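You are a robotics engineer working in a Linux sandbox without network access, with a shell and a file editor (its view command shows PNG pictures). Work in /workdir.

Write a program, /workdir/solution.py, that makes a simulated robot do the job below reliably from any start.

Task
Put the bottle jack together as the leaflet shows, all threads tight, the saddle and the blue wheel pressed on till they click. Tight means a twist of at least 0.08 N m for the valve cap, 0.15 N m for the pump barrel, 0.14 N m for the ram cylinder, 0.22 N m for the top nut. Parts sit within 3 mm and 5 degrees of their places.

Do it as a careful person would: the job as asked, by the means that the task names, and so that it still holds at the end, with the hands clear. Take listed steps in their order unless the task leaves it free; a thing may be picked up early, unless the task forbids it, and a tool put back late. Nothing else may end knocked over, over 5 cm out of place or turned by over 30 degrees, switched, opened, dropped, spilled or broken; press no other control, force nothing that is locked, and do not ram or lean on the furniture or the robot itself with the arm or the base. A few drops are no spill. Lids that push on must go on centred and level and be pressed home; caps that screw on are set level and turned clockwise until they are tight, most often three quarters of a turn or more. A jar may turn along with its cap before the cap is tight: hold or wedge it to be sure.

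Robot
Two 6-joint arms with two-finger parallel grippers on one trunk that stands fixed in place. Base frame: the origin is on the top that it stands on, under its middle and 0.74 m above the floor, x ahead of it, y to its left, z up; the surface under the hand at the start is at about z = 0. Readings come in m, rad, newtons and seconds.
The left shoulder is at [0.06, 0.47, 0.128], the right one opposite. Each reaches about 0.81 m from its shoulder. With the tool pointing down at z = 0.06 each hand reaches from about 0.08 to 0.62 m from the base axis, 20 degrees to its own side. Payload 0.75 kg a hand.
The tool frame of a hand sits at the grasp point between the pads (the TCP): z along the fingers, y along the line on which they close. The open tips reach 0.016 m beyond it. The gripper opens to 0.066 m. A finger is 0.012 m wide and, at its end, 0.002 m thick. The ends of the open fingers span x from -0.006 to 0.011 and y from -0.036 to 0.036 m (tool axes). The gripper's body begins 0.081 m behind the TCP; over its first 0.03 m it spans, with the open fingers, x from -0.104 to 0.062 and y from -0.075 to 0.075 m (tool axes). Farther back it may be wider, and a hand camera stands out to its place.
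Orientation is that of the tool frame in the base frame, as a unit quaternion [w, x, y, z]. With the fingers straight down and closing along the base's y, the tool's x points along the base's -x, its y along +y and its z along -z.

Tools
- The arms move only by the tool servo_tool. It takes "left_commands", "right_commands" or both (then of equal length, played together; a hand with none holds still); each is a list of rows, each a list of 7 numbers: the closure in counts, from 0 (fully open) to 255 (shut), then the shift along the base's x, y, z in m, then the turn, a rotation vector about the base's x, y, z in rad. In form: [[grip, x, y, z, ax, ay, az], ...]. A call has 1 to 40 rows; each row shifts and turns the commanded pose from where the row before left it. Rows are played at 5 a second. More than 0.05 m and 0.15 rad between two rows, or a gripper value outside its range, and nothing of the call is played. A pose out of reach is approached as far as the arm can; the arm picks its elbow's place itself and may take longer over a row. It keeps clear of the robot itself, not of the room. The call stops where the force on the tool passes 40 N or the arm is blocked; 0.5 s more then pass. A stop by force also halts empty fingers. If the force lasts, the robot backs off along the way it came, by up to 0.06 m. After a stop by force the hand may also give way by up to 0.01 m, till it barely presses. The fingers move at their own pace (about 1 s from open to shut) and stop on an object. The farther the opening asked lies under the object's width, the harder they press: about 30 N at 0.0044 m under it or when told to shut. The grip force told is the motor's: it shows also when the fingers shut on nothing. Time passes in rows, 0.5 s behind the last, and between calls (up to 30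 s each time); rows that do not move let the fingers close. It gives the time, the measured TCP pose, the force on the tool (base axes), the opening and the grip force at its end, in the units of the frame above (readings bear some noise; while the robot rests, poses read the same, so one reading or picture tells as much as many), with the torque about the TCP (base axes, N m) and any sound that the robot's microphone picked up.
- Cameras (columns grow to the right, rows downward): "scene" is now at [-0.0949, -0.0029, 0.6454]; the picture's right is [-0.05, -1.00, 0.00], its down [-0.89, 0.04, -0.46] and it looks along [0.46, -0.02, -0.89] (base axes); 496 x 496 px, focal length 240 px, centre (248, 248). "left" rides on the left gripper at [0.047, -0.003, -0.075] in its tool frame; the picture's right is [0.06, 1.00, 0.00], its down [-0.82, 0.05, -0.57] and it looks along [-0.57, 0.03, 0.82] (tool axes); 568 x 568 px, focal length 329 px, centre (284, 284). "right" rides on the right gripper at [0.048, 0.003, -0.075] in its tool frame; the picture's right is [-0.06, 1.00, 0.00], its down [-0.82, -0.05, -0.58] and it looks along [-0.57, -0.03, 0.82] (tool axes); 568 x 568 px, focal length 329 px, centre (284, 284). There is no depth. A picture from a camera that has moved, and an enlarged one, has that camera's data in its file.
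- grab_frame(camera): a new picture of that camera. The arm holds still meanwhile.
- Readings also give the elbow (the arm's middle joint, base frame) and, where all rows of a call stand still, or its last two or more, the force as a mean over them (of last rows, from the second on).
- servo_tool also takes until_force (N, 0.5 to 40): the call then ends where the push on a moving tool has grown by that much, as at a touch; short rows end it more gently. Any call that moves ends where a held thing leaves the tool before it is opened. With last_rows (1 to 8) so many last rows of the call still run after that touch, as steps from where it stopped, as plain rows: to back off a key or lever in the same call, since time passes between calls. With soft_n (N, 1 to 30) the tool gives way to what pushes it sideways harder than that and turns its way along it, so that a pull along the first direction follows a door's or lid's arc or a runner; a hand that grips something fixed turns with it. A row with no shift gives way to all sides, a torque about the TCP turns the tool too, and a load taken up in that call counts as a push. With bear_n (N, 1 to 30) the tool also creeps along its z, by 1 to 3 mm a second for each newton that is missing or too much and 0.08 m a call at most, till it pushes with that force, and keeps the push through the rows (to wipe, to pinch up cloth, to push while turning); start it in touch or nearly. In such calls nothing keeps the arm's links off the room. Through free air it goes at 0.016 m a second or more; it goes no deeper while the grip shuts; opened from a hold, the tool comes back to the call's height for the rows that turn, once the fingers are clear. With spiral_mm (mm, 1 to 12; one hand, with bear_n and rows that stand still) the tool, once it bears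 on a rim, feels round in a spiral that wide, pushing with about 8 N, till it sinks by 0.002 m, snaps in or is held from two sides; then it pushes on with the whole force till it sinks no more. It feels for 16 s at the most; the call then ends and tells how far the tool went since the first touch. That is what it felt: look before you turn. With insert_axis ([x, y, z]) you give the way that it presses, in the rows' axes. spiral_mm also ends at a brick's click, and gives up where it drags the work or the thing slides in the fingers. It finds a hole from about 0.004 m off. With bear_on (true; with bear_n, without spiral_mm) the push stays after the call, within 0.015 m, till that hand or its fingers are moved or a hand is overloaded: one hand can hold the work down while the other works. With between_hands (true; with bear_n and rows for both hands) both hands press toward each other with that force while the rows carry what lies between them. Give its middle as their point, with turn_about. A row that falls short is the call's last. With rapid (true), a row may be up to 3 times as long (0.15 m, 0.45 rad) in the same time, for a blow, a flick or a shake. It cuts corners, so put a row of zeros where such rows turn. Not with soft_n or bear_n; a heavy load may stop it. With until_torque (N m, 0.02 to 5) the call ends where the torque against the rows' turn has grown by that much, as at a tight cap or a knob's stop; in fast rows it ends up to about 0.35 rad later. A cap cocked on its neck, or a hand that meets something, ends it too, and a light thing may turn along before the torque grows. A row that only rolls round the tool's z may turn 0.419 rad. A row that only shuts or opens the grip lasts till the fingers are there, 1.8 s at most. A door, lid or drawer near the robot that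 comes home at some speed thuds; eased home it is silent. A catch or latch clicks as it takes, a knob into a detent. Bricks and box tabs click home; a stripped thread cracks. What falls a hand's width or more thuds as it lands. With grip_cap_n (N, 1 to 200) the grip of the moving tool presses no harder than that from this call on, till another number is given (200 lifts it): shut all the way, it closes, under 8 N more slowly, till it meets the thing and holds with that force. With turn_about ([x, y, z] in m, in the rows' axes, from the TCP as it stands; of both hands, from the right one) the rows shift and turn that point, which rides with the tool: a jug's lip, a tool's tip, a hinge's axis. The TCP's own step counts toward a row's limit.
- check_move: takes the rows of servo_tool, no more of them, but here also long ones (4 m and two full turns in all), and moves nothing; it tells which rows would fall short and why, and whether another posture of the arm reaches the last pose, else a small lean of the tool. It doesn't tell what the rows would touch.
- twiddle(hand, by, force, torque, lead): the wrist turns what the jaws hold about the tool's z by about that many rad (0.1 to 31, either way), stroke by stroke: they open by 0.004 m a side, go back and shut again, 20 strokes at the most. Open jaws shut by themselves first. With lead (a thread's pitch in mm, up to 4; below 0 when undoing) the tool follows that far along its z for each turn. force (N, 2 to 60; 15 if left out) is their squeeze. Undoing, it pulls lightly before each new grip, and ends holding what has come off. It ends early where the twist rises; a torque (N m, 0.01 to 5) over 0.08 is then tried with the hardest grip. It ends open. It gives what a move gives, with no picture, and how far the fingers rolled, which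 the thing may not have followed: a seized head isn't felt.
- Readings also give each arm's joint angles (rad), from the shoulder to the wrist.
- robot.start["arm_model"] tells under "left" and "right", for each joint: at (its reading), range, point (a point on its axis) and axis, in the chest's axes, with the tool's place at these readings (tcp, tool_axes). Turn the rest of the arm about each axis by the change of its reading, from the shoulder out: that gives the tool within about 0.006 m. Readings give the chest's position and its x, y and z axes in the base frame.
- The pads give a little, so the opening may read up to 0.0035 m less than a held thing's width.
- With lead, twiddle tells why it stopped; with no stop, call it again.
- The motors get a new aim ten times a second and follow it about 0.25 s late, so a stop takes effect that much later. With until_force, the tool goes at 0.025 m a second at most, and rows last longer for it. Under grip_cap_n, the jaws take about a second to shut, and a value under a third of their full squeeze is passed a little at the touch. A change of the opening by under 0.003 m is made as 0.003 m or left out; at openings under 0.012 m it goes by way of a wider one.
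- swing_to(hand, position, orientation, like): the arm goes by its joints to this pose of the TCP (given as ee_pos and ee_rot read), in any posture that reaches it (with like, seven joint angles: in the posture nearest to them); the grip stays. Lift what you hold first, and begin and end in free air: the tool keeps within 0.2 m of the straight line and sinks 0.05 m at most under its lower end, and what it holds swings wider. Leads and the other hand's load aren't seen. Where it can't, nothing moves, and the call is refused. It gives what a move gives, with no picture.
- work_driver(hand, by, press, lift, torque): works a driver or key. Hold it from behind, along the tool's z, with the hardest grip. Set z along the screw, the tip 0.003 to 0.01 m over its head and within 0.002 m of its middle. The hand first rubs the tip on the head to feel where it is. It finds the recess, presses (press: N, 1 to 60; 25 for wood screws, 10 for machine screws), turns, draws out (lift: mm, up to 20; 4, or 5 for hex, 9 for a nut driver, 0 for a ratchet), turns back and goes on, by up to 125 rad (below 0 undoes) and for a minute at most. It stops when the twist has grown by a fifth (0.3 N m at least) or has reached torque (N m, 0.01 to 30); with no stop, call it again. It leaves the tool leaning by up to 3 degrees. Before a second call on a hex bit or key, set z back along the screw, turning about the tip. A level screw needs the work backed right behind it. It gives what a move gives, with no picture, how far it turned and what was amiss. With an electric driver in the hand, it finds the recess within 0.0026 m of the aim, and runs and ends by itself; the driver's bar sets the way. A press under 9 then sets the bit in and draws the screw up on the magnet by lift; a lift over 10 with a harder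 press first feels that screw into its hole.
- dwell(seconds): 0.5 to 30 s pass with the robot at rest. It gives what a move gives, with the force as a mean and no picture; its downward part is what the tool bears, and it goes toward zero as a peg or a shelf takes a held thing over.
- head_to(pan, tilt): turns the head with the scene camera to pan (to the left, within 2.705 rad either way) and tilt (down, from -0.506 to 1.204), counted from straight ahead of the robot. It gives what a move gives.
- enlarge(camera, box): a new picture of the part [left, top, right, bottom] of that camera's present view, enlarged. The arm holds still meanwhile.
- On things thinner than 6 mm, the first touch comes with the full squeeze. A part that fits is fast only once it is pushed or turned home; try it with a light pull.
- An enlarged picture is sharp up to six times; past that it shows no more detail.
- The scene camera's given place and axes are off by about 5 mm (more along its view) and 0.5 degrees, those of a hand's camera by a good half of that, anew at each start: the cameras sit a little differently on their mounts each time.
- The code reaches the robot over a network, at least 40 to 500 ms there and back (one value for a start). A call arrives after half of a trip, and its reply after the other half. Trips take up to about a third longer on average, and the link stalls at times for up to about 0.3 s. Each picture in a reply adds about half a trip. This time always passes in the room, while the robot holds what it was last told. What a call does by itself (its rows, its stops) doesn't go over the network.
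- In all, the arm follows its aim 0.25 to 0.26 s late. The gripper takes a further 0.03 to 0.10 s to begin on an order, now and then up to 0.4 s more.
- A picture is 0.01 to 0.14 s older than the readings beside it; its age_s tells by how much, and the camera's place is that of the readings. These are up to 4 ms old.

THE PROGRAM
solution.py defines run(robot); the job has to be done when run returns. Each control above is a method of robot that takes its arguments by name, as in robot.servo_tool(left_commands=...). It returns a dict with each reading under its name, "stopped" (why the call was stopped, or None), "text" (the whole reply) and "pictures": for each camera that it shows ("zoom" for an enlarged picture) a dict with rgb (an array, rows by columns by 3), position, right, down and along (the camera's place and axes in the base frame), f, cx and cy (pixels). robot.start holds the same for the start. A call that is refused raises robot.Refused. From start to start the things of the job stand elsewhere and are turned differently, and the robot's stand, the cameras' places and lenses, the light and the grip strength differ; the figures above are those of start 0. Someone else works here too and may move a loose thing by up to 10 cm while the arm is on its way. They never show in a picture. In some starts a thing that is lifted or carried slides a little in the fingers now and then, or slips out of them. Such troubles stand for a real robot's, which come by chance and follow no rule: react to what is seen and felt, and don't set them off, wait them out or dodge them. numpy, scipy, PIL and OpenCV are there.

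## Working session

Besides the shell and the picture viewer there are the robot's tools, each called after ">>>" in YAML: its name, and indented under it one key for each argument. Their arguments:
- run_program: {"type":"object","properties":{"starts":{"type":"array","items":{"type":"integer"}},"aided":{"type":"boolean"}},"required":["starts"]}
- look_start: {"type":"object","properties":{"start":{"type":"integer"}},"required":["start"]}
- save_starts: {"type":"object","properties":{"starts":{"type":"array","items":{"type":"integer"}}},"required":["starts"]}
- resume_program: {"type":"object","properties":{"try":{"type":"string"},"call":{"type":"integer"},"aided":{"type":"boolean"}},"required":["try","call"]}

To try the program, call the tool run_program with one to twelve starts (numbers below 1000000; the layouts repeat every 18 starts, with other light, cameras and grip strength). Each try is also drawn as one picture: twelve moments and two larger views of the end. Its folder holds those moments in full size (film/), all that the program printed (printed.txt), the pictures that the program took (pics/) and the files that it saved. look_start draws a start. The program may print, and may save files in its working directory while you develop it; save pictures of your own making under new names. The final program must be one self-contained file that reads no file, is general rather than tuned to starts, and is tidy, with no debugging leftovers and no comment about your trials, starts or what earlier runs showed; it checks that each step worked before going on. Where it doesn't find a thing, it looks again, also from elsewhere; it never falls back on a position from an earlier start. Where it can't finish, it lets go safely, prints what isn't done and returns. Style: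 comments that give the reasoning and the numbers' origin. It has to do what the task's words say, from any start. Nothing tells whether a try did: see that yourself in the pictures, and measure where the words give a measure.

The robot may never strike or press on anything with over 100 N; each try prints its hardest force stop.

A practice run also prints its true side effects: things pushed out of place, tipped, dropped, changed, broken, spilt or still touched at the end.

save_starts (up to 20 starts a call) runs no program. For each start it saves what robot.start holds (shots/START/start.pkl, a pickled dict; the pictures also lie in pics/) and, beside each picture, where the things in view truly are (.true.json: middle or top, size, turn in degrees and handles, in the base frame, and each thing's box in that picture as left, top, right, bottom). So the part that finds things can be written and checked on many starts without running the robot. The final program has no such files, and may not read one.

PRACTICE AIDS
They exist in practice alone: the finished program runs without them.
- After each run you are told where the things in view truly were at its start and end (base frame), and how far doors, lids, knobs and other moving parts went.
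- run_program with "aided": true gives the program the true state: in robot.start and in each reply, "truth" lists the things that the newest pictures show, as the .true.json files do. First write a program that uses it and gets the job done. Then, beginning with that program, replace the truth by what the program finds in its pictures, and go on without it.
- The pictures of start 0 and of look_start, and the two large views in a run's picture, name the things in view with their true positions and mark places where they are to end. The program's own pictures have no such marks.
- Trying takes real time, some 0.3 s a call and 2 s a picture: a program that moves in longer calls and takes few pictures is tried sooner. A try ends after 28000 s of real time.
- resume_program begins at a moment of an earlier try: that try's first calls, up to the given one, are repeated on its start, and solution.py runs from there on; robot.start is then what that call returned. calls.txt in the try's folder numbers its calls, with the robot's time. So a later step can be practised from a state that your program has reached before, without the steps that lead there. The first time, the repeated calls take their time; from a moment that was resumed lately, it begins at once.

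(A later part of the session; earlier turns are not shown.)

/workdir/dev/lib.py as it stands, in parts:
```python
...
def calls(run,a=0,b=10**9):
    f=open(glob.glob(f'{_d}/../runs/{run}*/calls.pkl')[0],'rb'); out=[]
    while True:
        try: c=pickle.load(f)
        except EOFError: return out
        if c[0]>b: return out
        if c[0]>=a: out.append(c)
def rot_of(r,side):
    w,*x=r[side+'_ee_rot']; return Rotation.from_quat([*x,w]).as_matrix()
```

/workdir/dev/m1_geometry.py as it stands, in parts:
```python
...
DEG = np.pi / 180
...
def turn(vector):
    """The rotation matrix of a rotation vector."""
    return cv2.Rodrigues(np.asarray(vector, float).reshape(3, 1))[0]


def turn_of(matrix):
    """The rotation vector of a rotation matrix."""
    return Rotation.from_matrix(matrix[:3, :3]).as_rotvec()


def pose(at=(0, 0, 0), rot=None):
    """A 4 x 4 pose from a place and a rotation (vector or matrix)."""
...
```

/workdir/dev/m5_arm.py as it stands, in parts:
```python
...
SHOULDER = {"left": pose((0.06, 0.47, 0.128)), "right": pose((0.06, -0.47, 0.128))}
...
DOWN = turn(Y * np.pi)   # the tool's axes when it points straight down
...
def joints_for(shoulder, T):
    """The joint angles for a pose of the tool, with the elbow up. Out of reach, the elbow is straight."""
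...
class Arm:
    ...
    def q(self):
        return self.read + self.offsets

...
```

```bash
cd /workdir/dev; cat m4*.py m6*.py
```

```text
# ---------------------------------------------------------------- finding things by colour

GREY, MIRROR, HIDDEN = STEEL, 9, 10   # what a pixel is to look like, beside the stuffs above
MAIN_HUE = {"base": RED, "tank": RED, "handle": RED, "valve": BRASS, "pin": BRASS, "washer": COPPER,
            "wheel": BLUE}


def hues(pic):
    """Each pixel's class by its hue against the table's. Shadows shift the two logarithms by under
    0.1; grey things lie 0.3 toward blue, brass 0.5 from it, and red paint 0.8 toward red. Shadows
    leave the table half of its brightness, so what has but a fifth is a black part."""
    if pic.hues is None:
        rgb = cv2.GaussianBlur(pic.rgb, (0, 0), 0.8) + 6
        red, blue = np.log(rgb[..., 0] / rgb[..., 1]), np.log(rgb[..., 2] / rgb[..., 1])
        r, b, lit = red[::3, ::3], blue[::3, ::3], rgb[::3, ::3, 1] > 35
        tan = lit & (r > -0.05) & (r < 0.45) & (b < -0.12) & (b > -0.85) & (r - b > 0.22)
        if tan.sum() > 200:
            red, blue = red - np.median(r[tan]), blue - np.median(b[tan])
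            pic.level = np.median(pic.rgb[::3, ::3, 1][tan])
        label = np.full(red.shape, TABLE, np.uint8)
        label[(blue - 0.5 * red > 0.17) | (pic.rgb[..., 1] < 0.2 * pic.level)] = GREY
        label[blue < -0.3] = BRASS
        label[(red > 0.25) & (blue < 0.05 - 0.15 * red) & (red > -0.8 * blue)] = COPPER
        label[(red > 0.4) & (blue >= 0.05 - 0.15 * red)] = RED
        label[(red > 0.05) & (blue > 0.27)] = RED   # paint with a sheen on it
        label[blue - red > 1.0] = BLUE
        pic.hues = label
    return pic.hues


def looks(pic, stuff, rays, normal):
    """The class that a surface shows. Bright steel shows the grey room only where it mirrors
    something above the horizon; elsewhere it takes on the colour of what lies around it."""
    rising = (rays - 2 * np.sum(rays * normal, axis=1)[:, None] * normal) @ pic.T[2, :3] > 0.1
    look = np.where(np.isin(stuff, (BLACK, PAPER, FINGER)), GREY, stuff)
    return np.where((stuff == STEEL) & ~rising, MIRROR, look)


class Stencil:
    """The classes that a body should show, on every step-th pixel of a box around it."""

    def __init__(self, pic, solids, T, others=()):
        seen = carry(T, np.vstack([s.points[::3] for s in solids]))
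        at = pic.pixels(seen)
        self.step = max(1, int(np.sqrt(np.prod(np.ptp(at, axis=0))) / 28))
        rim = max(2, int(3 * MM * pic.f / seen[:, 2].mean() / self.step))
        self.corner = np.maximum(at.min(axis=0) // self.step - rim - 1, -40).astype(int)
        end = np.minimum(at.max(axis=0) // self.step + rim + 2, pic.size // self.step + 40).astype(int)
        end = np.maximum(end, self.corner + 1)
        grid = np.stack(np.meshgrid(*map(np.arange, self.corner, end)), axis=-1) * self.step
        rays = pic.rays(grid.reshape(-1, 2))
        _, owner, stuff, normal = cast([(solids, T), *others], rays)
        self.look = np.where(owner > 0, HIDDEN, looks(pic, stuff, rays, normal)).reshape(grid.shape[:2])
        self.body = (owner == 0).reshape(grid.shape[:2])
        grown = cv2.dilate(self.body.astype(np.uint8), np.ones((2 * rim + 1,) * 2, np.uint8)) > 0
        self.rim = grown & (owner < 0).reshape(grid.shape[:2])

    def brightness(self, pic):
        """How bright the body's grey faces are against the table."""
        rows, columns = np.nonzero(self.body & (self.look == GREY))
        pixels = (np.c_[columns, rows] + self.corner) * self.step
        return np.median(pic.colours(pixels[None])[..., 1]) / pic.level if len(rows) else 0

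    def scores(self, label, reach):
        """For each shift within reach steps: the share of the body that shows its colour, less the
        share of its surroundings that shows one of its colours too."""
        small = label[::self.step, ::self.step]
        pad = reach + 42
        small = cv2.copyMakeBorder(small, pad, pad, pad, pad, cv2.BORDER_CONSTANT, value=HIDDEN)
        (x, y), (h, w) = self.corner + pad - reach, self.look.shape
        window = small[y:y + h + 2 * reach, x:x + w + 2 * reach]
        sure = self.body & (self.look != MIRROR) & (self.look != TABLE)
        total = np.zeros((2 * reach + 1,) * 2, np.float32)
        if sure.sum() < 8 or window.shape != (h + 2 * reach, w + 2 * reach):
            return total

        def part(shows, mask):
            return cv2.matchTemplate(shows.astype(np.float32), mask.astype(np.float32), cv2.TM_CCORR)

        # What lies outside the picture counts neither way, as long as half of the body is inside.
        cut = np.any(window == HIDDEN)
        body, rim = (np.maximum(part(window != HIDDEN, mask), mask.sum() / 2 + 1) if cut else mask.sum() + 1
                     for mask in (sure, self.rim))
        for hue in np.unique(self.look[sure]):
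            share = np.mean(self.look[sure] == hue)
            shows = (window == hue) | ((window == COPPER) & (hue == RED))   # red that mirrors the table
            total += part(shows, sure & (self.look == hue)) / body - min(1, 3 * share) * part(shows, self.rim) / rim
        return total


def on_plane(pic, pixel, height):
    """The place at that height which a pixel shows."""
    ray = pic.rays(pixel) @ pic.T[:3, :3].T
    return pic.T[:3, 3] + ray * (height - pic.T[2, 3]) / np.minimum(ray[..., 2:], -0.05)


def middle(solids):
    points = np.vstack([s.points for s in solids])
    return (points.min(axis=0) + points.max(axis=0)) / 2


def best_shift(pic, solids, T, reach, others=()):
    """The pixel, within reach of where the middle of a body is expected, at which its colours are
    best shown, and the score there. T is in the camera's axes."""
    stencil = Stencil(pic, solids, T, others)
    steps = int(reach / stencil.step) + 1
    scores = stencil.scores(hues(pic), steps)
    row, column = np.unravel_index(scores.argmax(), scores.shape)
    return scores[row, column], pic.pixels(carry(T, middle(solids))) + (np.array([column, row]) - steps) * stencil.step


def match(pic, solids, T, reach, others=()):
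    """Slide a body over the table, by up to reach pixels, to where its colours are. Gives the
    score and the pose; T is in the base frame."""
    score, pixel = best_shift(pic, solids, inv(pic.T) @ T, reach, others)
    centre = carry(T, middle(solids))
    return score, shifted(T, on_plane(pic, pixel, centre[2]) - centre)


def spun(solids, T, angle):
    """The pose of a body that is turned on the spot."""
    centre = carry(T, middle(solids))
    return pose(centre, Z * angle) @ pose(-centre) @ T


def settle(pic, solids, T, reach, others=()):
    """Fit a body that rests on the table to the picture, within reach pixels: first by its colours, as gleams
    and shadows have edges too. Gives a score of up to 1, and the pose, in which it rests as it did."""
    # A tall body's top shifts by more pixels than its middle does, so the first match may overshoot.
    for reach in (reach, 0.4 * reach, 0.15 * reach)[:3 if reach > 8 else 1]:
        score, T = match(pic, solids, T, reach, others)
    half = np.abs(carry(pose(rot=T[:3, :3]), np.vstack([s.points for s in solids]) - middle(solids))[:, :2]).max()
    for step in (0.003 / half, -0.003 / half, 0.0015 / half, -0.0015 / half) if abs(T[2, 2]) < 0.5 or half > 0.04 else ():
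        for _ in range(5):
            trial = match(pic, solids, spun(solids, T, step), 4, others)
            if trial[0] <= score:
                break
            score, T = trial
    centre = carry(T, middle(solids))
    frame, found = pose(centre), inv(pic.T) @ T
    for reach in (max(6, 2.5 * MM * pic.f / np.linalg.norm(centre - pic.T[:3, 3])), 4):
        found, share, _ = fit(pic, solids, found, [3 * MM, 3 * MM, 0.3 * MM, 0.002, 0.002, 0.1], others, reach,
                              inv(pic.T) @ T, inv(T) @ frame)
    colour = Stencil(pic, solids, found, others).scores(hues(pic), 0)[0, 0]
    moved = pic.T @ found @ inv(T) @ frame
    level = pose([*moved[:2, 3], centre[2]], Z * yaw_of(moved)) @ inv(frame) @ T
    return (colour + min(share / 0.75, 1)) / 2, level


def patches(pic, hue, free):
    """The patches of one class where free allows, as (middle pixel, half size in pixels, area in m^2)."""
    mask = cv2.morphologyEx(((hues(pic) == hue) & free).astype(np.uint8), cv2.MORPH_OPEN, np.ones((2, 2)))
    mask = cv2.morphologyEx(mask, cv2.MORPH_CLOSE, np.ones((5, 5)))
    _, _, stats, centres = cv2.connectedComponentsWithStats(mask)
    found = []
    for (x, y, w, h, area), centre in zip(stats[1:], centres[1:]):
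        scale = np.linalg.norm(on_plane(pic, centre, 0.015) - pic.T[:3, 3]) / pic.f
        if area * scale ** 2 > 50 * MM ** 2:
            found.append((centre, max(w, h) / 2, area * scale ** 2))
    return found


def sightings(pic, solids, hue, rests, free, others=()):
    """Where in the picture a body could be that shows mostly that hue, as a list of (score, pose)."""
    marked = [s for s in solids if s.stuff == hue] or solids
    found = []
    for pixel, half, area in patches(pic, hue, free):
        for rest, period in rests:
            centre = carry(rest, middle(marked))
            if hue == GREY and rest[2, 2] > 0.9:
                centre[2] = carry(rest, 2 * middle(solids) * Z)[2]
            length = np.ptp(carry(rest, np.vstack([s.points for s in solids]))[:, :2], axis=0).max()
            trials = []
            for yaw in np.arange(0, period, max(6 * DEG, min(20 * DEG, 0.018 / length))) if period else [0]:
                T = pose(on_plane(pic, pixel, centre[2]), Z * yaw) @ pose(-centre) @ rest
                if not trials:
                    shown = Stencil(pic, solids, inv(pic.T) @ T)
                    scale = np.linalg.norm(carry(T, middle(marked)) - pic.T[:3, 3]) / pic.f * shown.step
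                    if area < 0.3 * np.sum(shown.look == hue) * scale ** 2:
                        break
                trials.append(match(pic, solids, T, half + 4))
            trials.sort(key=lambda trial: -trial[0])
            kept = []
            for score, T in trials:
                if score > max(0.35, trials[0][0] - 0.15) and all(np.linalg.norm(turn_of(inv(T) @ K)) > 0.5 for K in kept):
                    kept.append(T)
            for T in kept[:3]:
                score, T = settle(pic, solids, T, 4, others)
                # Black parts have a third of the table's brightness at most, steel ones over a half.
                if hue == GREY and (Stencil(pic, solids, inv(pic.T) @ T).brightness(pic) < 0.44) != (solids[0].stuff == BLACK):
                    score -= 0.25
                found.append((score, T))
    return sorted(found, key=lambda sighting: -sighting[0])


def find_leaflet(pic):
    """The leaflet's foot is a straight notch in the table as seen from above: paper behind it,
    table before it and beside its ends."""
    cell = 4 * MM
    xs, ys = np.arange(0.25, 0.8, cell), np.arange(-0.6, 0.6, cell)
    grid = np.stack([*np.meshgrid(xs, ys, indexing="ij"), np.zeros((len(xs), len(ys)))], axis=-1)
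    notch = np.zeros((20, 131), np.float32)
    notch[:5, 13:-13], notch[5:10, 13:-13] = 1 / 525, -1 / 525
    notch[10:, :13] = notch[10:, -13:] = 1 / 260
    notch[10:, 13:26] = notch[10:, -26:-13] = -1 / 260
    best = (-np.inf, None)
    for yaw in np.arange(-15, 15.1, 1) * DEG:
        at = pic.pixels(carry(inv(pic.T) @ pose(rot=Z * yaw), grid)).astype(np.float32)
        table = cv2.remap((hues(pic) == TABLE).astype(np.float32), at[..., 0], at[..., 1], cv2.INTER_LINEAR)
        scores = cv2.matchTemplate(table, notch, cv2.TM_CCORR) / 2
        i, j = np.unravel_index(scores.argmax(), scores.shape)
        if scores[i, j] > best[0]:
            best = scores[i, j], pose(rot=Z * yaw) @ pose((xs[i + 5] - cell / 2, ys[j + 65], 0))
    return best[1]


def open_table(pic, bodies=()):
    """The pixels that show the table and are not covered by one of the bodies."""
    step = 4
    grid = np.stack(np.meshgrid(*(np.arange(0, n + step, step) for n in pic.size)), axis=-1)
    x, y, _ = np.moveaxis(on_plane(pic, grid, 0), -1, 0)
    free = (x > -0.1) & (x < 0.8) & (np.abs(y) < 0.64)
    owner = cast([(solids, inv(pic.T) @ T) for solids, T in bodies], pic.rays(grid[free]))[1]
    free[free] = owner < 0
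    free = cv2.erode(free.astype(np.uint8), np.ones((3, 3)), borderValue=1)
    free = np.kron(free, np.ones((step, step), np.uint8))[2:pic.size[1] + 2, 2:pic.size[0] + 2] > 0
    return free & (cv2.erode(pic.rgb.max(axis=2), np.ones((7, 7))) > 0)   # a mosaic has empty corners


# ---------------------------------------------------------------- keeping clear

def link_solid(a, b, radius):
    length = np.linalg.norm(b - a)
    return rod(FINGER, radius, -30, length / MM + 30, at=a / MM, rot=swing(Z, (b - a) / length))


def arm_bodies(arm):
    elbow, wrist, T = links(arm.shoulder, arm.q)
    return [(PALM + finger_solids(round(arm.width / MM)), T),
            ([link_solid(arm.shoulder[:3, 3], elbow, 60), link_solid(elbow, wrist, 40)], np.eye(4))]


# The mast with its foot, and the arms' pedestals.
STAND = [rod(FINGER, 50, 0, 55), box(FINGER, -200, 32, -32, 32, 0, 700),
         *(rod(FINGER, radius, 0, top, at=(60, y, 0)) for y in (470, -470) for radius, top in ((103, 20), (76, 100), (66, 170)))]


@functools.lru_cache(64)
def hand_skin(width):
    """Points on the hand in the tool's axes, each with the room that it wants beyond that of the tips."""
    points = np.vstack([s.skin((3.5 if k % 4 == 0 else 8) * MM) for k, s in enumerate(finger_solids(width))]
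                       + [s.skin(12 * MM) for s in PALM])
    return points, np.interp(points[:, 2], [-0.08, 0.0], [4 * MM, 0])


class Room:
    """What an arm must keep clear of: the table, the robot's stand and a list of bodies."""

    def __init__(self, arm, bodies):
        self.shoulder = arm.shoulder
        self.solids = [(solid, inv(T)) for solids, T in [(STAND, np.eye(4)), *bodies] for solid in solids]
        self.centres = np.array([carry(inv(back), solid.centre) for solid, back in self.solids])
        self.radii = np.array([solid.radius for solid, _ in self.solids])

    def gap(self, points, wants=0.0, enough=0.04, table=True):
        """The least distance of points from anything, less what each wants; at most enough."""
        wants = np.broadcast_to(wants, len(points))
        least = min(enough, np.min(points[:, 2] - wants)) if table else enough
        low, high = (points - wants[:, None]).min(axis=0), (points + wants[:, None]).max(axis=0)
        away = np.linalg.norm(self.centres - np.clip(self.centres, low, high), axis=1) - self.radii
        for k in np.argsort(away):
            if away[k] > max(least, 0):
                break
            solid, back = self.solids[k]
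            least = min(least, np.min(solid.gaps(carry(back, points)) - wants))
        return least

    def clearance(self, q, width, load=None, enough=0.04, tips=True, table=True):
        """How much room the arm has at these joint angles. load holds points that ride with the tool."""
        elbow, wrist, T = links(self.shoulder, q)
        points, wants = hand_skin(round(width / MM))
        if not tips:
            points, wants = points[points[:, 2] < 0], wants[points[:, 2] < 0]
        points = carry(T, points)
        least = self.gap(points, wants, enough, table)
        least = self.gap(np.linspace(elbow, wrist, 8), 0.045, least)
        if load is not None:
            least = self.gap(carry(T, load), 0, least)
        # With the wrist bent far, the bracket on the hand can meet the arm's own forearm.
        # That needs no margin, so its gap counts tenfold.
        back = unit(elbow - wrist)
        nearest = wrist + np.maximum((points - wrist) @ back, 0.105)[:, None] * back
        least = min(least, 10 * (np.linalg.norm(points - nearest, axis=1).min() - 0.045))
        return least

    def way(self, start, goal, width, load=None, margin=0.025, steady=False):
        """Joint angles that lead from start to goal through free air, or None. Two trees of free
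        steps grow toward each other from the ends. Near an end that has less room than the margin,
        so much less is asked. A steady way tilts the hand no more than its ends ask for."""
        ends = [(q, min(self.clearance(q, width, load), margin) - 1.5 * MM) for q in (start, goal)]
        # How far the hand gets by a radian of each joint, roughly.
        lever = np.array([0.5, 0.5, 0.4, 0.2, 0.25, 0.1])
        spare = min(0, leeway(start), leeway(goal)) - 0.01

        def leg(a, b):
            shares = np.linspace(0, 1, int(np.linalg.norm((b - a) * lever) / 0.012) + 2)
            if not steady:
                return a + np.outer(shares, b - a)
            A, B = tool_at(self.shoulder, a), tool_at(self.shoulder, b)
            return np.array([joints_for(self.shoulder, between(A, B, share)) for share in shares])

        def free(a, b):
            steps = leg(a, b)
            if min(map(leeway, steps)) < spare or np.abs(np.diff(steps, axis=0)).max() > 0.5:
                return False
            for k in sorted(range(1, len(steps)), key=lambda k: -(k & -k)):
                need = min(margin, *(room + 0.15 * np.linalg.norm((steps[k] - end) * lever) for end, room in ends))
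                if self.clearance(steps[k], width, load, need) < need:
                    return False
            return True

        def shortened(way):
            for _ in range(2):
                legs = [leg(a, b) for a, b in zip(way, way[1:])]
                way = [q for steps in legs for q in (steps[0], steps[len(steps) // 2])] + [way[-1]]
                short, k = [way[0]], 0
                while k < len(way) - 1:
                    k = next((j for j in range(len(way) - 1, k + 1, -1) if free(way[k], way[j])), k + 1)
                    short.append(way[k])
                way = short
            return np.vstack([leg(a, b)[1:] for a, b in zip(way, way[1:])])

        if free(start, goal):
            return leg(start, goal)[1:]
        chance = np.random.default_rng(0)
        trees = [[(start, None)], [(goal, None)]]
        for n in range(600):
            mine, other = trees[n % 2], trees[1 - n % 2]
            centre = between(tool_at(self.shoulder, mine[0][0]), tool_at(self.shoulder, other[0][0]), chance.random() ** 2)
            spread = 0.03 + n * 0.0004
            T = shifted(centre, chance.normal(size=3) * spread + Z * 2 * spread)
            if steady:
                q = joints_for(self.shoulder, pose(T[:3, 3], turn(Z * chance.normal() * 12 * spread) @ T[:3, :3]))
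            else:
                q = np.clip(joints_for(self.shoulder, T) + chance.normal(size=6) * spread * [0, 1, 1, 2, 4, 4], LOWEST, HIGHEST)
            nodes = [min(tree, key=lambda node: np.linalg.norm((node[0] - q) * lever)) for tree in (mine, other)]
            if leeway(q) >= 0 and free(nodes[0][0], q):
                mine.append((q, nodes[0]))
                if free(nodes[1][0], q):
                    way = [q]
                    for node in nodes:
                        way.reverse()
                        while node:
                            way.append(node[0])
                            node = node[1]
                    return shortened(way if n % 2 == 0 else way[::-1])
        return None
```

```bash
cd /workdir/dev; ls; ls ../runs | tail -8; cat ax.py | head -60; cat lib.py | head -60
```

```text
ax.py
ba.py
basefit.pkl
basefit.py
basefit2.py
basefit3.pkl
basefit3.py
build.sh
cal.pkl
cl.py
devhead.py
dims.txt
ed.py
fing.py
fing2.py
jt.py
kin.py
kin2.py
layouts.pkl
lib.py
m1_geometry.py
m2_parts.py
m3_vision.py
m4_find.py
m5_arm.py
m6_room.py
m7_bench.py
m8_plan.py
m9_job.py
mk.sh
show.sh
snaps.py
t_cal.py
t_cal2.py
t_cal3.py
t_cal4.py
t_dims.py
t_find.py
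t_fric.py
t_hue.py
t_hyst.py
t_plan.py
t_room.py
t_site.py
t_slide.py
t_step.py
t_sv.py
t_sv2.py
t_sv3.py
t_sv4.py
t_sv5.py
t_why.py
v.py
x_c.py
x_close.py
x_common.py
x_drag.py
x_hook.py
x_probe.py
x_raw.py
x_ring.py
x_step.py
x_steps.py
x_sv.py
zs.py
041_start38
041_start46
041_start49
041_start53
042_start38
042_start46
042_start49
042_start53
from lib import *
import re
def state_of(run,name):
    class U(pickle.Unpickler):
        def persistent_load(self,p): return globals()[p[1]] if p[0]=='cls' else p[1]
        def find_class(self,m,n): return globals()[n] if n in globals() else super().find_class(m,n)
    return U(open(glob.glob(f'../runs/{run}*/state_{name}.pkl')[0],'rb')).load()
def true_T(st,s,r):
    a=st['arms'][s]; return tool_at(a['shoulder'],joints_for(SHOULDER[s],pose(r[s+'_ee_pos'],rot_of(r,s)))+a['offsets'])
if __name__=='__main__':
    run,a,b=sys.argv[1],int(sys.argv[2]),int(sys.argv[3]); st=state_of(run,'placed'); C=calls(run,a-12,b); P0=None
    for i,(n,name,k,r) in enumerate(C):
        if n>=a and 'until_torque' in k:
            s='left' if 'left_commands' in k else 'right'
            O,A,B=[true_T(st,s,C[j][3]) for j in (i-2,i-1,i)]
            th=yaw_of(inv(A)@B)
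            if abs(th)<0.3: continue
            pa,pb=carry(A,PAD)[:2],carry(B,PAD)[:2]; R=(B[:3,:3]@A[:3,:3].T)[:2,:2]
            c=np.linalg.solve(np.eye(2)-R,pb-R@pa); P0=c if P0 is None else P0
            print(n,'turn %.2f'%abs(th),'axis',((c-P0)*1e3).round(1),'pad',((pa-P0)*1e3).round(1),'in tool',(A[:2,:2].T@(c-pa)*1e3).round(1),'toolx',A[:2,0].round(1),'closing moved',((carry(A,PAD)-carry(O,PAD))*1e3).round(1),'w %.1f'%(r[s+'_width']*1e3))
import glob,os,pickle,sys,time
from PIL import Image, ImageDraw
_d=os.path.dirname(os.path.abspath(__file__))
def source(): return ''.join(open(f).read() for f in sorted(glob.glob(_d+'/m[0-9]*.py')))
for _f in sorted(glob.glob(_d+'/m[0-9]*.py')): exec(compile(open(_f).read(),_f,'exec'))
np.set_printoptions(precision=2,suppress=True,linewidth=170)
def overlay(pic,bodies,scale=1,cols=((0,255,0),(0,255,255),(255,0,255),(255,255,0)),gain=1.4,others=()):
    im=np.clip(pic.rgb*gain,0,255).astype(np.uint8)
    im=cv2.resize(im,None,fx=scale,fy=scale,interpolation=cv2.INTER_CUBIC)
    for i,(s,T) in enumerate(bodies):
        o=Outline(pic,s,T,[b for j,b in enumerate(bodies) if j!=i]+list(others))
        for p in pic.pixels(carry(T,o.points)):
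            q=np.rint((p+.5)*scale-.5).astype(int); im[max(q[1],0):q[1]+1+(scale>=2),max(q[0],0):q[0]+1+(scale>=2)]=cols[i%len(cols)]
    return im
def sheet(ims,n,fn='/tmp/a.png',labels=None):
    h=max(i.shape[0] for i in ims); w=max(i.shape[1] for i in ims)
    W=Image.new('RGB',(w*n,h*((len(ims)+n-1)//n)))
    for k,i in enumerate(ims):
        im=Image.fromarray(np.ascontiguousarray(i))
        if labels: ImageDraw.Draw(im).text((3,3),str(labels[k]),fill=(255,255,255))
        W.paste(im,(w*(k%n),h*(k//n)))
    W.save(fn)
exec(open(_d+'/devhead.py').read())
def log(*a,**k):
    if os.environ.get("V"): print(*a)
def unpack(d):
    T=d['T']; p=Picture(dict(rgb=d['rgb'],f=d['f'],cx=d['centre'][0]+.5,cy=d['centre'][1]+.5,right=T[:3,0],down=T[:3,1],along=T[:3,2],position=T[:3,3])); p.read=d['read']; return p
def entries(run):
    f=open(glob.glob(f'{_d}/../runs/{run}*/log.pkl')[0],'rb'); out=[]
    while True:
        try: e=pickle.load(f)
        except EOFError: return out
        out.append({k:(unpack(v) if isinstance(v,dict) and 'rgb' in v else v) for k,v in e.items()})
def calls(run,a=0,b=10**9):
    f=open(glob.glob(f'{_d}/../runs/{run}*/calls.pkl')[0],'rb'); out=[]
    while True:
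        try: c=pickle.load(f)
        except EOFError: return out
        if c[0]>b: return out
        if c[0]>=a: out.append(c)
def rot_of(r,side):
    w,*x=r[side+'_ee_rot']; return Rotation.from_quat([*x,w]).as_matrix()
```

```bash
cd /workdir/dev; export OMP_NUM_THREADS=1; cat > /tmp/t.py <<'F'
from lib import *
import pickle
# integrate the command from the start until the first special call; compare with reading in joint space
for run,st in (('042_start53',17),('042_start38',2),('042_start49',13)):
    C=calls(run)
    for s in ('left','right'):
        cmd=None; rows=[]
        for n,name,k,r in C:
            if name!='servo_tool' or s+'_commands' not in k: continue
            T=pose(r[s+'_ee_pos'],rot_of(r,s))
            if cmd is None:
                # back out: unknown start offset; use start pose
                S=pickle.load(open(f'../shots/{st}/start.pkl','rb'))
                cmd=None
            if any(o in k for o in ('bear_n','until_torque')) or r['stopped']: break
            rows.append((np.array(k[s+'_commands'])[:,1:],T))
        # undo first call from its reading (assume offset of ~0 at start)
        T0=rows[0][1]
        cmd=T0.copy(); D=[]
        for rw,T in rows[1:]:
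            for x in rw: cmd=pose(cmd[:3,3]+x[:3],turn(x[3:])@cmd[:3,:3])
            D.append(np.r_[joints_for(SHOULDER[s],cmd)-joints_for(SHOULDER[s],T)])
        D=np.array(D)/DEG
        print(run,s,len(D),'median',np.median(D,axis=0),'sd',D.std(axis=0))
F
python3 - < /tmp/t.py; sed -n 1,12p ../runs/042_start53/replies.txt | cut -c1-400
```

```text
042_start53 left 67 median [ 0.38 -0.86 -0.03 -0.21 -0.22  0.33] sd [0.62 0.95 0.78 0.54 0.61 1.04]
042_start53 right 31 median [ 0.15 -0.04 -0.35 -0.08 -0.59  0.  ] sd [0.27 0.9  1.38 1.41 1.23 1.42]
042_start38 left 33 median [ 0.15  0.52 -1.91  0.38  0.92 -0.15] sd [0.43 0.86 1.2  0.51 0.8  0.63]
042_start38 right 33 median [-0.16 -0.27 -1.87 -0.38  1.23  0.17] sd [0.23 0.75 0.97 1.31 0.89 1.38]
042_start49 left 81 median [ 0.   -0.55 -0.66  0.63 -0.07  0.33] sd [0.38 0.94 0.86 0.91 0.76 1.34]
042_start49 right 46 median [-0.28 -0.06 -1.3   0.51  0.93 -0.31] sd [0.26 0.73 0.8  0.83 0.73 0.53]
[1] servo_tool {'left_commands': 21}
    clock: 4.9 | left_ee_pos: [0.2509, 0.4731, 0.285] | left_force: [2.5, 1.3, 2.1] | left_moment: [0.06, -0.12, 0.03] | left_width: 0.0659 | left_grasp_force: 0.1
[2] servo_tool {'right_commands': 11}
    clock: 7.7 | right_ee_pos: [0.2525, -0.4686, 0.2819] | right_force: [2.6, 0.2, 1.3] | right_moment: [-0.01, -0.16, 0.0] | right_width: 0.0659 | right_grasp_force: 0.0
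[3] head_to {'pan': 0, 'tilt': 1.05}
    clock: 8.9 | right_ee_pos: [0.2521, -0.4689, 0.2819] | right_force: [1.9, 0.5, 0.5] | right_moment: [-0.03, -0.16, -0.03] | right_width: 0.0659 | right_grasp_force: 0.1
[4] grab_frame {'camera': 'scene'}
[5] enlarge {'camera': 'scene', 'box': [63, 134, 186, 257]}
[6] enlarge {'camera': 'scene', 'box': [186, 134, 309, 257]}
[7] enlarge {'camera': 'scene', 'box': [309, 134, 432, 257]}
[8] enlarge {'camera': 'scene', 'box': [2, 257, 125, 380]}
[9] enlarge {'camera': 'scene', 'box': [125, 257, 248, 380]}
```

```bash
cd /workdir/dev; export OMP_NUM_THREADS=1; cat > /tmp/t.py <<'F'
from lib import *
for run in ('042_start53','042_start38','042_start49','042_start46'):
    C=calls(run)
    for s in ('left','right'):
        R=DOWN.copy(); D=[]
        for n,name,k,r in C:
            if name!='servo_tool' or s+'_commands' not in k: continue
            if 'until_torque' in k or r['stopped'] or 'spiral_mm' in k: break
            for x in np.array(k[s+'_commands'])[:,4:]: R=turn(x)@R
            T=pose(r[s+'_ee_pos'],rot_of(r,s)); q=joints_for(SHOULDER[s],T)
            if T[2,2]<-0.9: D.append(turn(Z*q[0]).T@turn_of(R@T[:3,:3].T))
        D=np.array(D)/DEG
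        print(run,s,len(D),'median',np.median(D,axis=0),'sd',D.std(axis=0))
F
python3 - < /tmp/t.py
```

```text
042_start53 left 140 median [ 0.18 -1.08  0.19] sd [0.25 0.61 0.33]
042_start53 right 17 median [-0.17 -0.85 -0.23] sd [0.16 0.48 0.26]
042_start38 left 127 median [ 0.1  -0.75  0.49] sd [0.18 0.79 0.18]
042_start38 right 75 median [-0.03 -1.27 -0.08] sd [0.38 0.76 0.9 ]
042_start49 left 144 median [ 0.21 -0.89  0.28] sd [0.19 0.84 1.17]
042_start49 right 45 median [ 0.24 -1.04 -0.07] sd [0.39 0.63 0.19]
042_start46 left 117 median [ 0.17 -0.61  0.3 ] sd [0.16 0.68 0.2 ]
042_start46 right 8 median [-0.01 -1.16 -0.03] sd [0.2  0.34 0.21]
```

```bash
cd /workdir/runs; for s in 53 46 49 38; do echo == $s; grep -E "pressed|seated seal|TROUBLE|seated washer" 042_start$s/log.txt | cut -c1-170; done; grep -B14 -A3 "seated washer" 042_start53/log.txt | cut -c1-200
```

```text
== 53
[168] TROUBLE the cap is not where it was
[426] seated washer 0.647 [-0.26  0.22  2.16 -0.11 -0.08 -1.79]
[463] TROUBLE the barrel slipped out of the fingers
[896] seated seal 0.172 [-0.06 -0.09 -0.84  0.04 -0.02 -0.48]
[917] pressed [ 0.9  -2.34 12.6 ] [-1.05  1.18  9.  ]
[918] pressed [ 0.91 -2.24 12.31] [-1.96  2.47 15.59]
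[918] TROUBLE the seal does not go down
[937] seated seal 0.338 [ 0.13  0.1   1.76 -0.04  0.06  1.19]
[955] pressed [ 1.37 -1.74 11.3 ] [-1.05  1.17  9.37]
[956] pressed [ 1.38 -1.75 11.01] [-2.44  3.04 15.19]
[956] TROUBLE the seal does not go down
[975] seated seal 0.564 [ 0.26  0.31  5.34 -0.06  0.09  5.  ]
[978] seated seal 0.358 [ 0.1  -0.07  1.59  0.02  0.14 -0.99]
[996] pressed [ 2.15 -3.55  5.81] [-0.73  1.05  8.81]
[1002] seated seal 0.527 [ 0.08 -0.38  0.59  0.29  0.14  2.73]
[1291] seated seal 0.711 [0.27 0.34 4.08 0.04 0.38 3.91]
[1312] pressed [-0.7   0.74  6.17] [-0.23  0.46  8.94]
[1318] seated seal 0.649 [ 0.2   0.32  4.09 -0.16  0.22  2.12]
[1321] seated seal 0.666 [ 0.69  0.15  2.74 -0.1   0.48  4.37]
[1324] seated seal 0.525 [ 0.48 -0.04  0.54 -0.17 -0.16  1.46]
[1727] TROUBLE the base is not where it was
== 46
[325] TROUBLE the left arm was stopped in row 2 (left hand): the force on the tool passed its limit at 43 N (the readings are from after the stop); the commanded pose is 
[447] seated washer 0.602 [-0.02 -0.03  1.12  0.02 -0.12  0.13]
[460] TROUBLE the fingers did not close on the barrel
[846] seated seal 0.604 [ 0.46  0.06  6.28 -0.13  0.1   0.94]
[864] pressed [ 1.63 -3.13  9.94] [-0.45  0.54  8.43]
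[865] pressed [ 1.82 -3.62  5.38] [-1.83  3.15 14.61]
[871] seated seal 0.190 [ 0.01 -0.01  0.28  0.04 -0.01 -0.44]
[874] seated seal 0.204 [-0.09 -0.02 -0.78 -0.01 -0.02  0.  ]
[877] seated seal 0.320 [ 0.03  0.09 -2.54 -0.13 -0.01 -2.32]
[895] TROUBLE the cylinder slipped out of the fingers
[925] TROUBLE the cylinder slipped out of the fingers
[953] TROUBLE the fingers did not close on the cylinder
== 49
[508] seated washer 0.453 [-0.05  0.02  1.14 -0.02  0.03 -0.06]
[515] TROUBLE the barrel is not where it was
[932] seated seal 0.621 [ 0.83 -0.53  9.95  0.28  0.23  3.99]
[949] pressed [ 2.04 -3.36 10.59] [-0.34  1.02  9.18]
[950] pressed [ 1.93 -3.37  9.89] [-1.71  3.06 15.19]
[950] TROUBLE the seal does not go down
[969] seated seal 0.404 [ 0.42 -0.01  2.81 -0.08  0.16 -0.74]
[972] seated seal 0.455 [ 0.18 -0.15  2.65 -0.    0.07 -1.38]
[991] pressed [ 0.8  -1.41  9.28] [-1.52  2.54  9.94]
[992] pressed [ 0.76 -1.62  4.09] [-2.47  3.76 14.12]
[998] seated seal 0.484 [ 0.26 -0.26  2.65 -0.01 -0.03 -4.11]
[1001] seated seal 0.662 [ 0.86 -0.44 -0.21  0.09  0.17 -1.73]
[1020] TROUBLE the right arm was stopped in row 2 (right hand): the force on the tool passed its limit at 40 N (the readings are from after the stop); the commanded pose 
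[1025] TROUBLE the right arm was stopped in row 4 (right hand): the force on the tool passed its limit at 40 N (the readings are from after the stop); the commanded pose 
[1030] TROUBLE the right arm was stopped in row 5 (right hand): the force on the tool passed its limit at 40 N (the readings are from after the stop); the commanded pose 
== 38
[502] TROUBLE the washer does not go in
[544] seated washer 0.079 [-0.01 -0.02 -0.14 -0.   -0.    0.72]
[547] seated washer 0.211 [-0.1   0.06  1.32 -0.01 -0.04  4.47]
[550] seated washer 0.172 [-0.05  0.01 -0.01  0.05  0.   -4.51]
[550] TROUBLE the washer is not on its seat
[568] seated washer 0.176 [-0.11  0.01  1.48  0.01 -0.03  7.61]
[571] seated washer 0.151 [-0.01  0.01 -0.38  0.04 -0.02  0.37]
[612] TROUBLE the washer is not to be seen
[408] advance left 26.7 side [0.43 2.21 0.  ] tilt [0.23 0.03 0.01] F [-3.6  5.5  0.1] w 26.3 
[409] advance left 22.9 side [ 0.7  -0.38  0.  ] tilt [0.06 0.35 0.  ] F [-2.3  4.4  1.3] w 26.3 
[410] advance left 20.0 side [0.51 0.52 0.  ] tilt [ 0.06  0.18 -0.01] F [-0.1 -0.6  1.8] w 26.3 
[411] advance left 16.0 side [0.14 0.97 0.  ] tilt [-0.17 -0.23 -0.01] F [-2.9  3.6  0.7] w 26.3 
[412] advance left 15.2 side [0.15 0.72 0.  ] tilt [-0.17 -0.07 -0.01] F [ 0.8 -2.8  1.1] w 26.3 
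[413] trim left 13.8 side [ 1.34 -0.68  0.  ] tilt [ 0.14  0.43 -0.02] F [ 1.4 -1.4  1.1] w 26.3 
[414] trim left 13.6 side [0.81 0.46 0.  ] tilt [ 0.07  0.18 -0.02] F [-0.2 -0.2  0.2] w 26.3 
[415] trim left 13.5 side [0.18 1.34 0.  ] tilt [-0.01 -0.23 -0.02] F [-4.4  7.  -0.6] w 26.3 
[416] trim left 13.3 side [-0.06  0.59  0.  ] tilt [-0.25  0.01 -0.02] F [-1.5  1.7  1.5] w 26.3 
[417] advance left 10.2 side [0.59 2.21 0.  ] tilt [-0.   -0.23 -0.02] F [-0.5 -0.8  1.5] w 26.3 
[418] bear left 3.5 side [1.05 1.62 0.  ] tilt [ 0.16 -0.06 -0.2 ] F [ 0.45 -0.93  6.59] w 26.3 
[419] bear left 3.5 side [1.05 1.62 0.  ] tilt [ 0.16 -0.06 -0.2 ] F [ 0.99 -1.47  5.86] w 26.3 
[421] let go [345.22  12.4   33.72] [-1.28  1.85  0.72]
[426] base 0.684 [-0.2  -0.23 -0.25  0.07  0.2   0.03]
[426] seated washer 0.647 [-0.26  0.22  2.16 -0.11 -0.08 -1.79]
[426] saved 4
[426] plan barrel 1.435 right tilts [45, 45] to [ 200. -225.    0.] cam [ 0.68 -0.21] hold (32, 0.7853981633974483, 0)
[430] other way 0.885
```

```bash
cd /workdir/runs; sed -n '/^\[45[0-9]\]/p;/^\[46[0-3]\]/p' 042_start53/log.txt | cut -c1-220; grep -A1 -E "^\[(45[6-9]|46[0-3])\]" 042_start53/replies.txt | cut -c1-330; echo; sed -n '/^\[88[0-9]\]/p;/^\[89[0-5]\]/p;/^\[9[12][0-9]\]/p;/^\[9[45][0-9]\]/p' 042_start46/log.txt | cut -c1-220
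```

```text
[450] plan barrel 1.615 right tilts [0, 0] to [348.     7.03  20.3 ] cam [-1.  0.] hold (32, 0.0, 0)
[453] refind barrel 0.778 [-0.69 -1.16 -0.  ] -6.509
[458] at hold [ 0.08  0.19  0.02  1.58 -0.27 -8.09]
[459] gripped 24.800 [-0.8   0.32 -1.11 -0.12 -5.69 -9.85]
[463] TROUBLE the barrel slipped out of the fingers
[463] saved trouble463
[456] servo_tool {'right_commands': 2}
    clock: 791.3 | right_ee_pos: [0.1986, -0.2271, 0.044] | right_force: [0.3, 0.4, 1.9] | right_moment: [-0.15, 0.1, -0.02] | right_width: 0.0433 | right_grasp_force: 0.1
[457] servo_tool {'right_commands': 1}
    clock: 792.2 | right_ee_pos: [0.1987, -0.2274, 0.042] | right_force: [-2.4, -3.0, 0.8] | right_moment: [0.08, -0.02, -0.04] | right_width: 0.0433 | right_grasp_force: 0.1
[458] servo_tool {'right_commands': 1}
    clock: 793.0 | right_ee_pos: [0.1989, -0.2274, 0.0427] | right_force: [1.5, 2.6, -1.8] | right_moment: [-0.09, 0.08, -0.03] | right_width: 0.0433 | right_grasp_force: 0.1
[459] servo_tool {'right_commands': 1}
    clock: 794.3 | right_ee_pos: [0.1993, -0.2266, 0.0438] | right_force: [1.1, 0.9, -0.6] | right_mean force: [1.3, 2.34, -0.71] | right_moment: [0.13, -0.02, -0.02] | right_width: 0.0248 | right_grasp_force: 29.4
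[460] servo_tool {'right_commands': 1}
    clock: 795.1 | right_ee_pos: [0.1996, -0.2265, 0.0486] | right_force: [1.1, 0.6, -4.4] | right_moment: [0.15, -0.05, -0.02] | right_width: 0.0248 | right_grasp_force: 29.7
[461] servo_tool {'right_commands': 1}
    clock: 796.0 | right_ee_pos: [0.1992, -0.226, 0.0566] | right_force: [1.1, 1.5, -5.1] | right_moment: [0.14, -0.04, 0.01] | right_width: 0.0248 | right_grasp_force: 30.5
[462] servo_tool {'right_commands': 2}
    clock: 797.0 | right_ee_pos: [0.1997, -0.2245, 0.0844] | right_force: [-0.2, 0.9, -4.3] | right_moment: [0.14, -0.05, -0.01] | right_width: 0.0248 | right_grasp_force: 30.3
[463] servo_tool {'right_commands': 28}
    clock: 799.3 | right_ee_pos: [0.2295, -0.177, 0.1082] | right_force: [1.8, 2.2, 0.8] | right_moment: [-0.17, 0.04, 0.0] | right_width: 0.0 | right_grasp_force: 18.8 | stopped in row 5 (right hand): the held thing left the tool; the commanded pose is now the measured one

[881] refind cylinder 0.931 [-3.26 -0.11  0.  ] -0.484
[890] at hold [-0.35  0.05 -0.51  0.46 -0.65  2.52]
[891] gripped 30.800 [-0.22  0.31 -0.52 -2.08 -0.92  1.47]
[894] travel right True 1 57
[895] TROUBLE the cylinder slipped out of the fingers
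[895] saved trouble895
[911] measure base 0.611 [-0.38  0.17 -0.61  0.27  0.17 -0.02]
[911] saved placed
[911] plan cylinder 1.986 left tilts [30, 60] to [175. 250.   0.] cam [-0.44  0.24] hold (62, 1.0471975511965976, 0)
[914] refind cylinder 0.829 [-0.49  0.4   0.  ] -0.596
[920] at hold [-0.39 -0.51 -0.17  5.48 -1.9   2.1 ]
[921] gripped 31.400 [ 0.1   0.28 -0.31  1.11 -1.73  1.2 ]
[924] travel left True 1 59
[925] TROUBLE the cylinder slipped out of the fingers
[925] saved trouble925
[940] base 0.581 [ 0.03 -0.4  -0.42 -0.07  0.14  0.17]
[940] seated cylinder 0.218 [ 0.07 -0.03 -0.09  0.05  0.1   1.25]
[943] base 0.668 [ 0.29  0.52 -0.19 -0.03  0.03 -0.16]
[943] seated cylinder 0.343 [ 0.01  0.03 -0.49 -0.15  0.1  -0.01]
[943] saved placed
[943] reach over cylinder 0.007 left [0.26 0.97]
[947] base 0.619 [-0.04 -0.03 -0.17  0.22  0.01  0.  ]
[947] strokes -1.571 2.640
[953] TROUBLE the fingers did not close on the cylinder
[953] saved trouble953
[954] let go [260.06  79.07 134.11] [-1.5   3.23 -0.14]
```

```bash
cd /workdir/runs; grep -A1 -E "^\[(88[89]|89[0-5]|92[0-5]|95[0-3]|45[7-9]|460)\]" 042_start46/replies.txt | grep -v '^--' | sed 's/left_//g;s/right_//g' | cut -c1-300
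```

```text
[457] servo_tool {'commands': 1}
    clock: 868.4 | ee_pos: [0.1179, 0.14, 0.0262] | force: [-0.7, -2.3, -2.4] | moment: [0.0, 0.17, -0.03] | width: 0.0428 | grasp_force: 0.0 | stops so far: 1, the hardest at 43 N
[458] servo_tool {'commands': 1}
    clock: 869.4 | ee_pos: [0.1173, 0.1416, 0.0247] | force: [-1.0, -1.7, -3.5] | moment: [-0.04, -0.13, 0.03] | width: 0.0428 | grasp_force: 0.0 | stops so far: 1, the hardest at 43 N
[459] servo_tool {'commands': 1}
    clock: 870.4 | ee_pos: [0.1171, 0.1412, 0.0249] | force: [0.1, -1.4, -3.3] | moment: [0.04, 0.05, -0.09] | width: 0.0428 | grasp_force: 0.0 | stops so far: 1, the hardest at 43 N
[460] servo_tool {'commands': 1}
    clock: 872.0 | ee_pos: [0.1172, 0.1405, 0.0254] | force: [-1.2, -2.7, -2.3] | mean force: [-0.36, -1.36, -1.98] | moment: [0.03, 0.06, 0.0] | width: 0.0 | grasp_force: 20.5 | stops so far: 1, the hardest at 43 N
[888] servo_tool {'commands': 1}
    clock: 1484.1 | ee_pos: [0.3935, -0.0423, 0.028] | force: [-0.8, -1.2, -0.4] | moment: [0.09, 0.0, 0.13] | width: 0.049 | grasp_force: 0.0 | stops so far: 1, the hardest at 43 N
[889] servo_tool {'commands': 1}
    clock: 1485.1 | ee_pos: [0.3936, -0.0438, 0.0273] | force: [-1.2, -3.4, 0.1] | moment: [0.1, 0.02, 0.2] | width: 0.049 | grasp_force: 0.0 | stops so far: 1, the hardest at 43 N
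[890] servo_tool {'commands': 1}
    clock: 1486.1 | ee_pos: [0.3931, -0.0431, 0.0273] | force: [-0.5, 0.4, 1.2] | moment: [-0.09, -0.07, -0.13] | width: 0.049 | grasp_force: 0.1 | stops so far: 1, the hardest at 43 N
[891] servo_tool {'commands': 1}
    clock: 1487.5 | ee_pos: [0.3929, -0.0429, 0.0272] | force: [-1.8, -2.1, 1.4] | mean force: [-0.69, -0.91, 1.23] | moment: [-0.06, -0.04, -0.01] | width: 0.0308 | grasp_force: 25.9 | stops so far: 1, the hardest at 43 N
[892] servo_tool {'commands': 1}
    clock: 1488.5 | ee_pos: [0.3926, -0.0434, 0.0273] | force: [1.8, 0.3, -4.8] | moment: [0.13, -0.02, 0.19] | width: 0.0308 | grasp_force: 26.1 | stops so far: 1, the hardest at 43 N
[893] servo_tool {'commands': 1}
    clock: 1489.5 | ee_pos: [0.3917, -0.0463, 0.0324] | force: [0.1, -0.7, -7.5] | moment: [0.08, 0.05, 0.18] | width: 0.0308 | grasp_force: 26.5 | stops so far: 1, the hardest at 43 N
[894] servo_tool {'commands': 3}
    clock: 1491.0 | ee_pos: [0.3947, -0.0424, 0.0636] | force: [0.8, 1.2, -9.0] | moment: [0.07, 0.04, 0.15] | width: 0.0308 | grasp_force: 26.2 | stops so far: 1, the hardest at 43 N
[895] servo_tool {'commands': 22}
    clock: 1494.3 | ee_pos: [0.2933, 0.0207, 0.1427] | force: [-0.3, -3.7, -1.8] | moment: [0.17, 0.01, 0.09] | width: 0.0 | grasp_force: 21.0 | heard: thud | stops so far: 1, the hardest at 43 N | stopped in row 8 (right hand): the held thing left the tool; the commanded pose is now the measured on
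[920] servo_tool {'commands': 1}
    clock: 1537.2 | ee_pos: [0.3063, 0.0068, 0.0264] | force: [0.2, -1.7, -0.1] | moment: [-0.02, 0.03, 0.0] | width: 0.047 | grasp_force: 0.1 | stops so far: 1, the hardest at 43 N
[921] servo_tool {'commands': 1}
    clock: 1538.7 | ee_pos: [0.3058, 0.0076, 0.0263] | force: [0.1, 1.9, 0.5] | mean force: [0.05, 0.55, 0.35] | moment: [-0.14, 0.0, -0.1] | width: 0.0314 | grasp_force: 26.0 | stops so far: 1, the hardest at 43 N
[922] servo_tool {'commands': 2}
    clock: 1539.9 | ee_pos: [0.3049, 0.0104, 0.0266] | force: [1.3, -2.4, -6.6] | moment: [-0.02, -0.06, -0.03] | width: 0.0314 | grasp_force: 25.8 | stops so far: 1, the hardest at 43 N
[923] servo_tool {'commands': 1}
    clock: 1540.9 | ee_pos: [0.305, 0.0097, 0.0333] | force: [-0.3, -1.0, -8.1] | moment: [-0.12, -0.02, -0.06] | width: 0.0314 | grasp_force: 26.0 | stops so far: 1, the hardest at 43 N
[924] servo_tool {'commands': 3}
    clock: 1542.3 | ee_pos: [0.3047, 0.006, 0.0652] | force: [0.8, -1.2, -7.7] | moment: [-0.04, -0.02, -0.07] | width: 0.0314 | grasp_force: 25.4 | stops so far: 1, the hardest at 43 N
[925] servo_tool {'commands': 19}
    clock: 1546.8 | ee_pos: [0.2307, 0.1711, 0.1843] | force: [0.6, -0.6, 0.7] | moment: [0.11, 0.08, -0.03] | width: 0.0 | grasp_force: 20.2 | heard: thud | stops so far: 1, the hardest at 43 N | stopped in row 13 (left hand): the held thing left the tool; the commanded pose is now the measured one
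[950] servo_tool {'commands': 4}
    clock: 1589.1 | ee_pos: [0.2598, 0.0883, 0.1353] | force: [1.0, -1.5, 2.3] | moment: [0.08, 0.04, -0.05] | width: 0.0431 | grasp_force: 0.1 | stops so far: 1, the hardest at 43 N
[951] servo_tool {'commands': 1}
    clock: 1590.1 | ee_pos: [0.2588, 0.0886, 0.1345] | force: [-3.4, 5.1, -0.1] | moment: [-0.16, -0.02, -0.01] | width: 0.0431 | grasp_force: 0.1 | stops so far: 1, the hardest at 43 N
[952] servo_tool {'commands': 1}
    clock: 1591.1 | ee_pos: [0.2584, 0.0862, 0.1348] | force: [-3.2, 6.2, -2.3] | moment: [-0.15, -0.06, 0.01] | width: 0.0431 | grasp_force: 0.0 | stops so far: 1, the hardest at 43 N
[953] servo_tool {'commands': 1}
    clock: 1592.7 | ee_pos: [0.2587, 0.086, 0.135] | force: [-3.3, 5.7, -1.9] | mean force: [-2.56, 4.69, -1.13] | moment: [-0.1, -0.08, -0.01] | width: 0.0 | grasp_force: 20.5 | stops so far: 1, the hardest at 43 N
```

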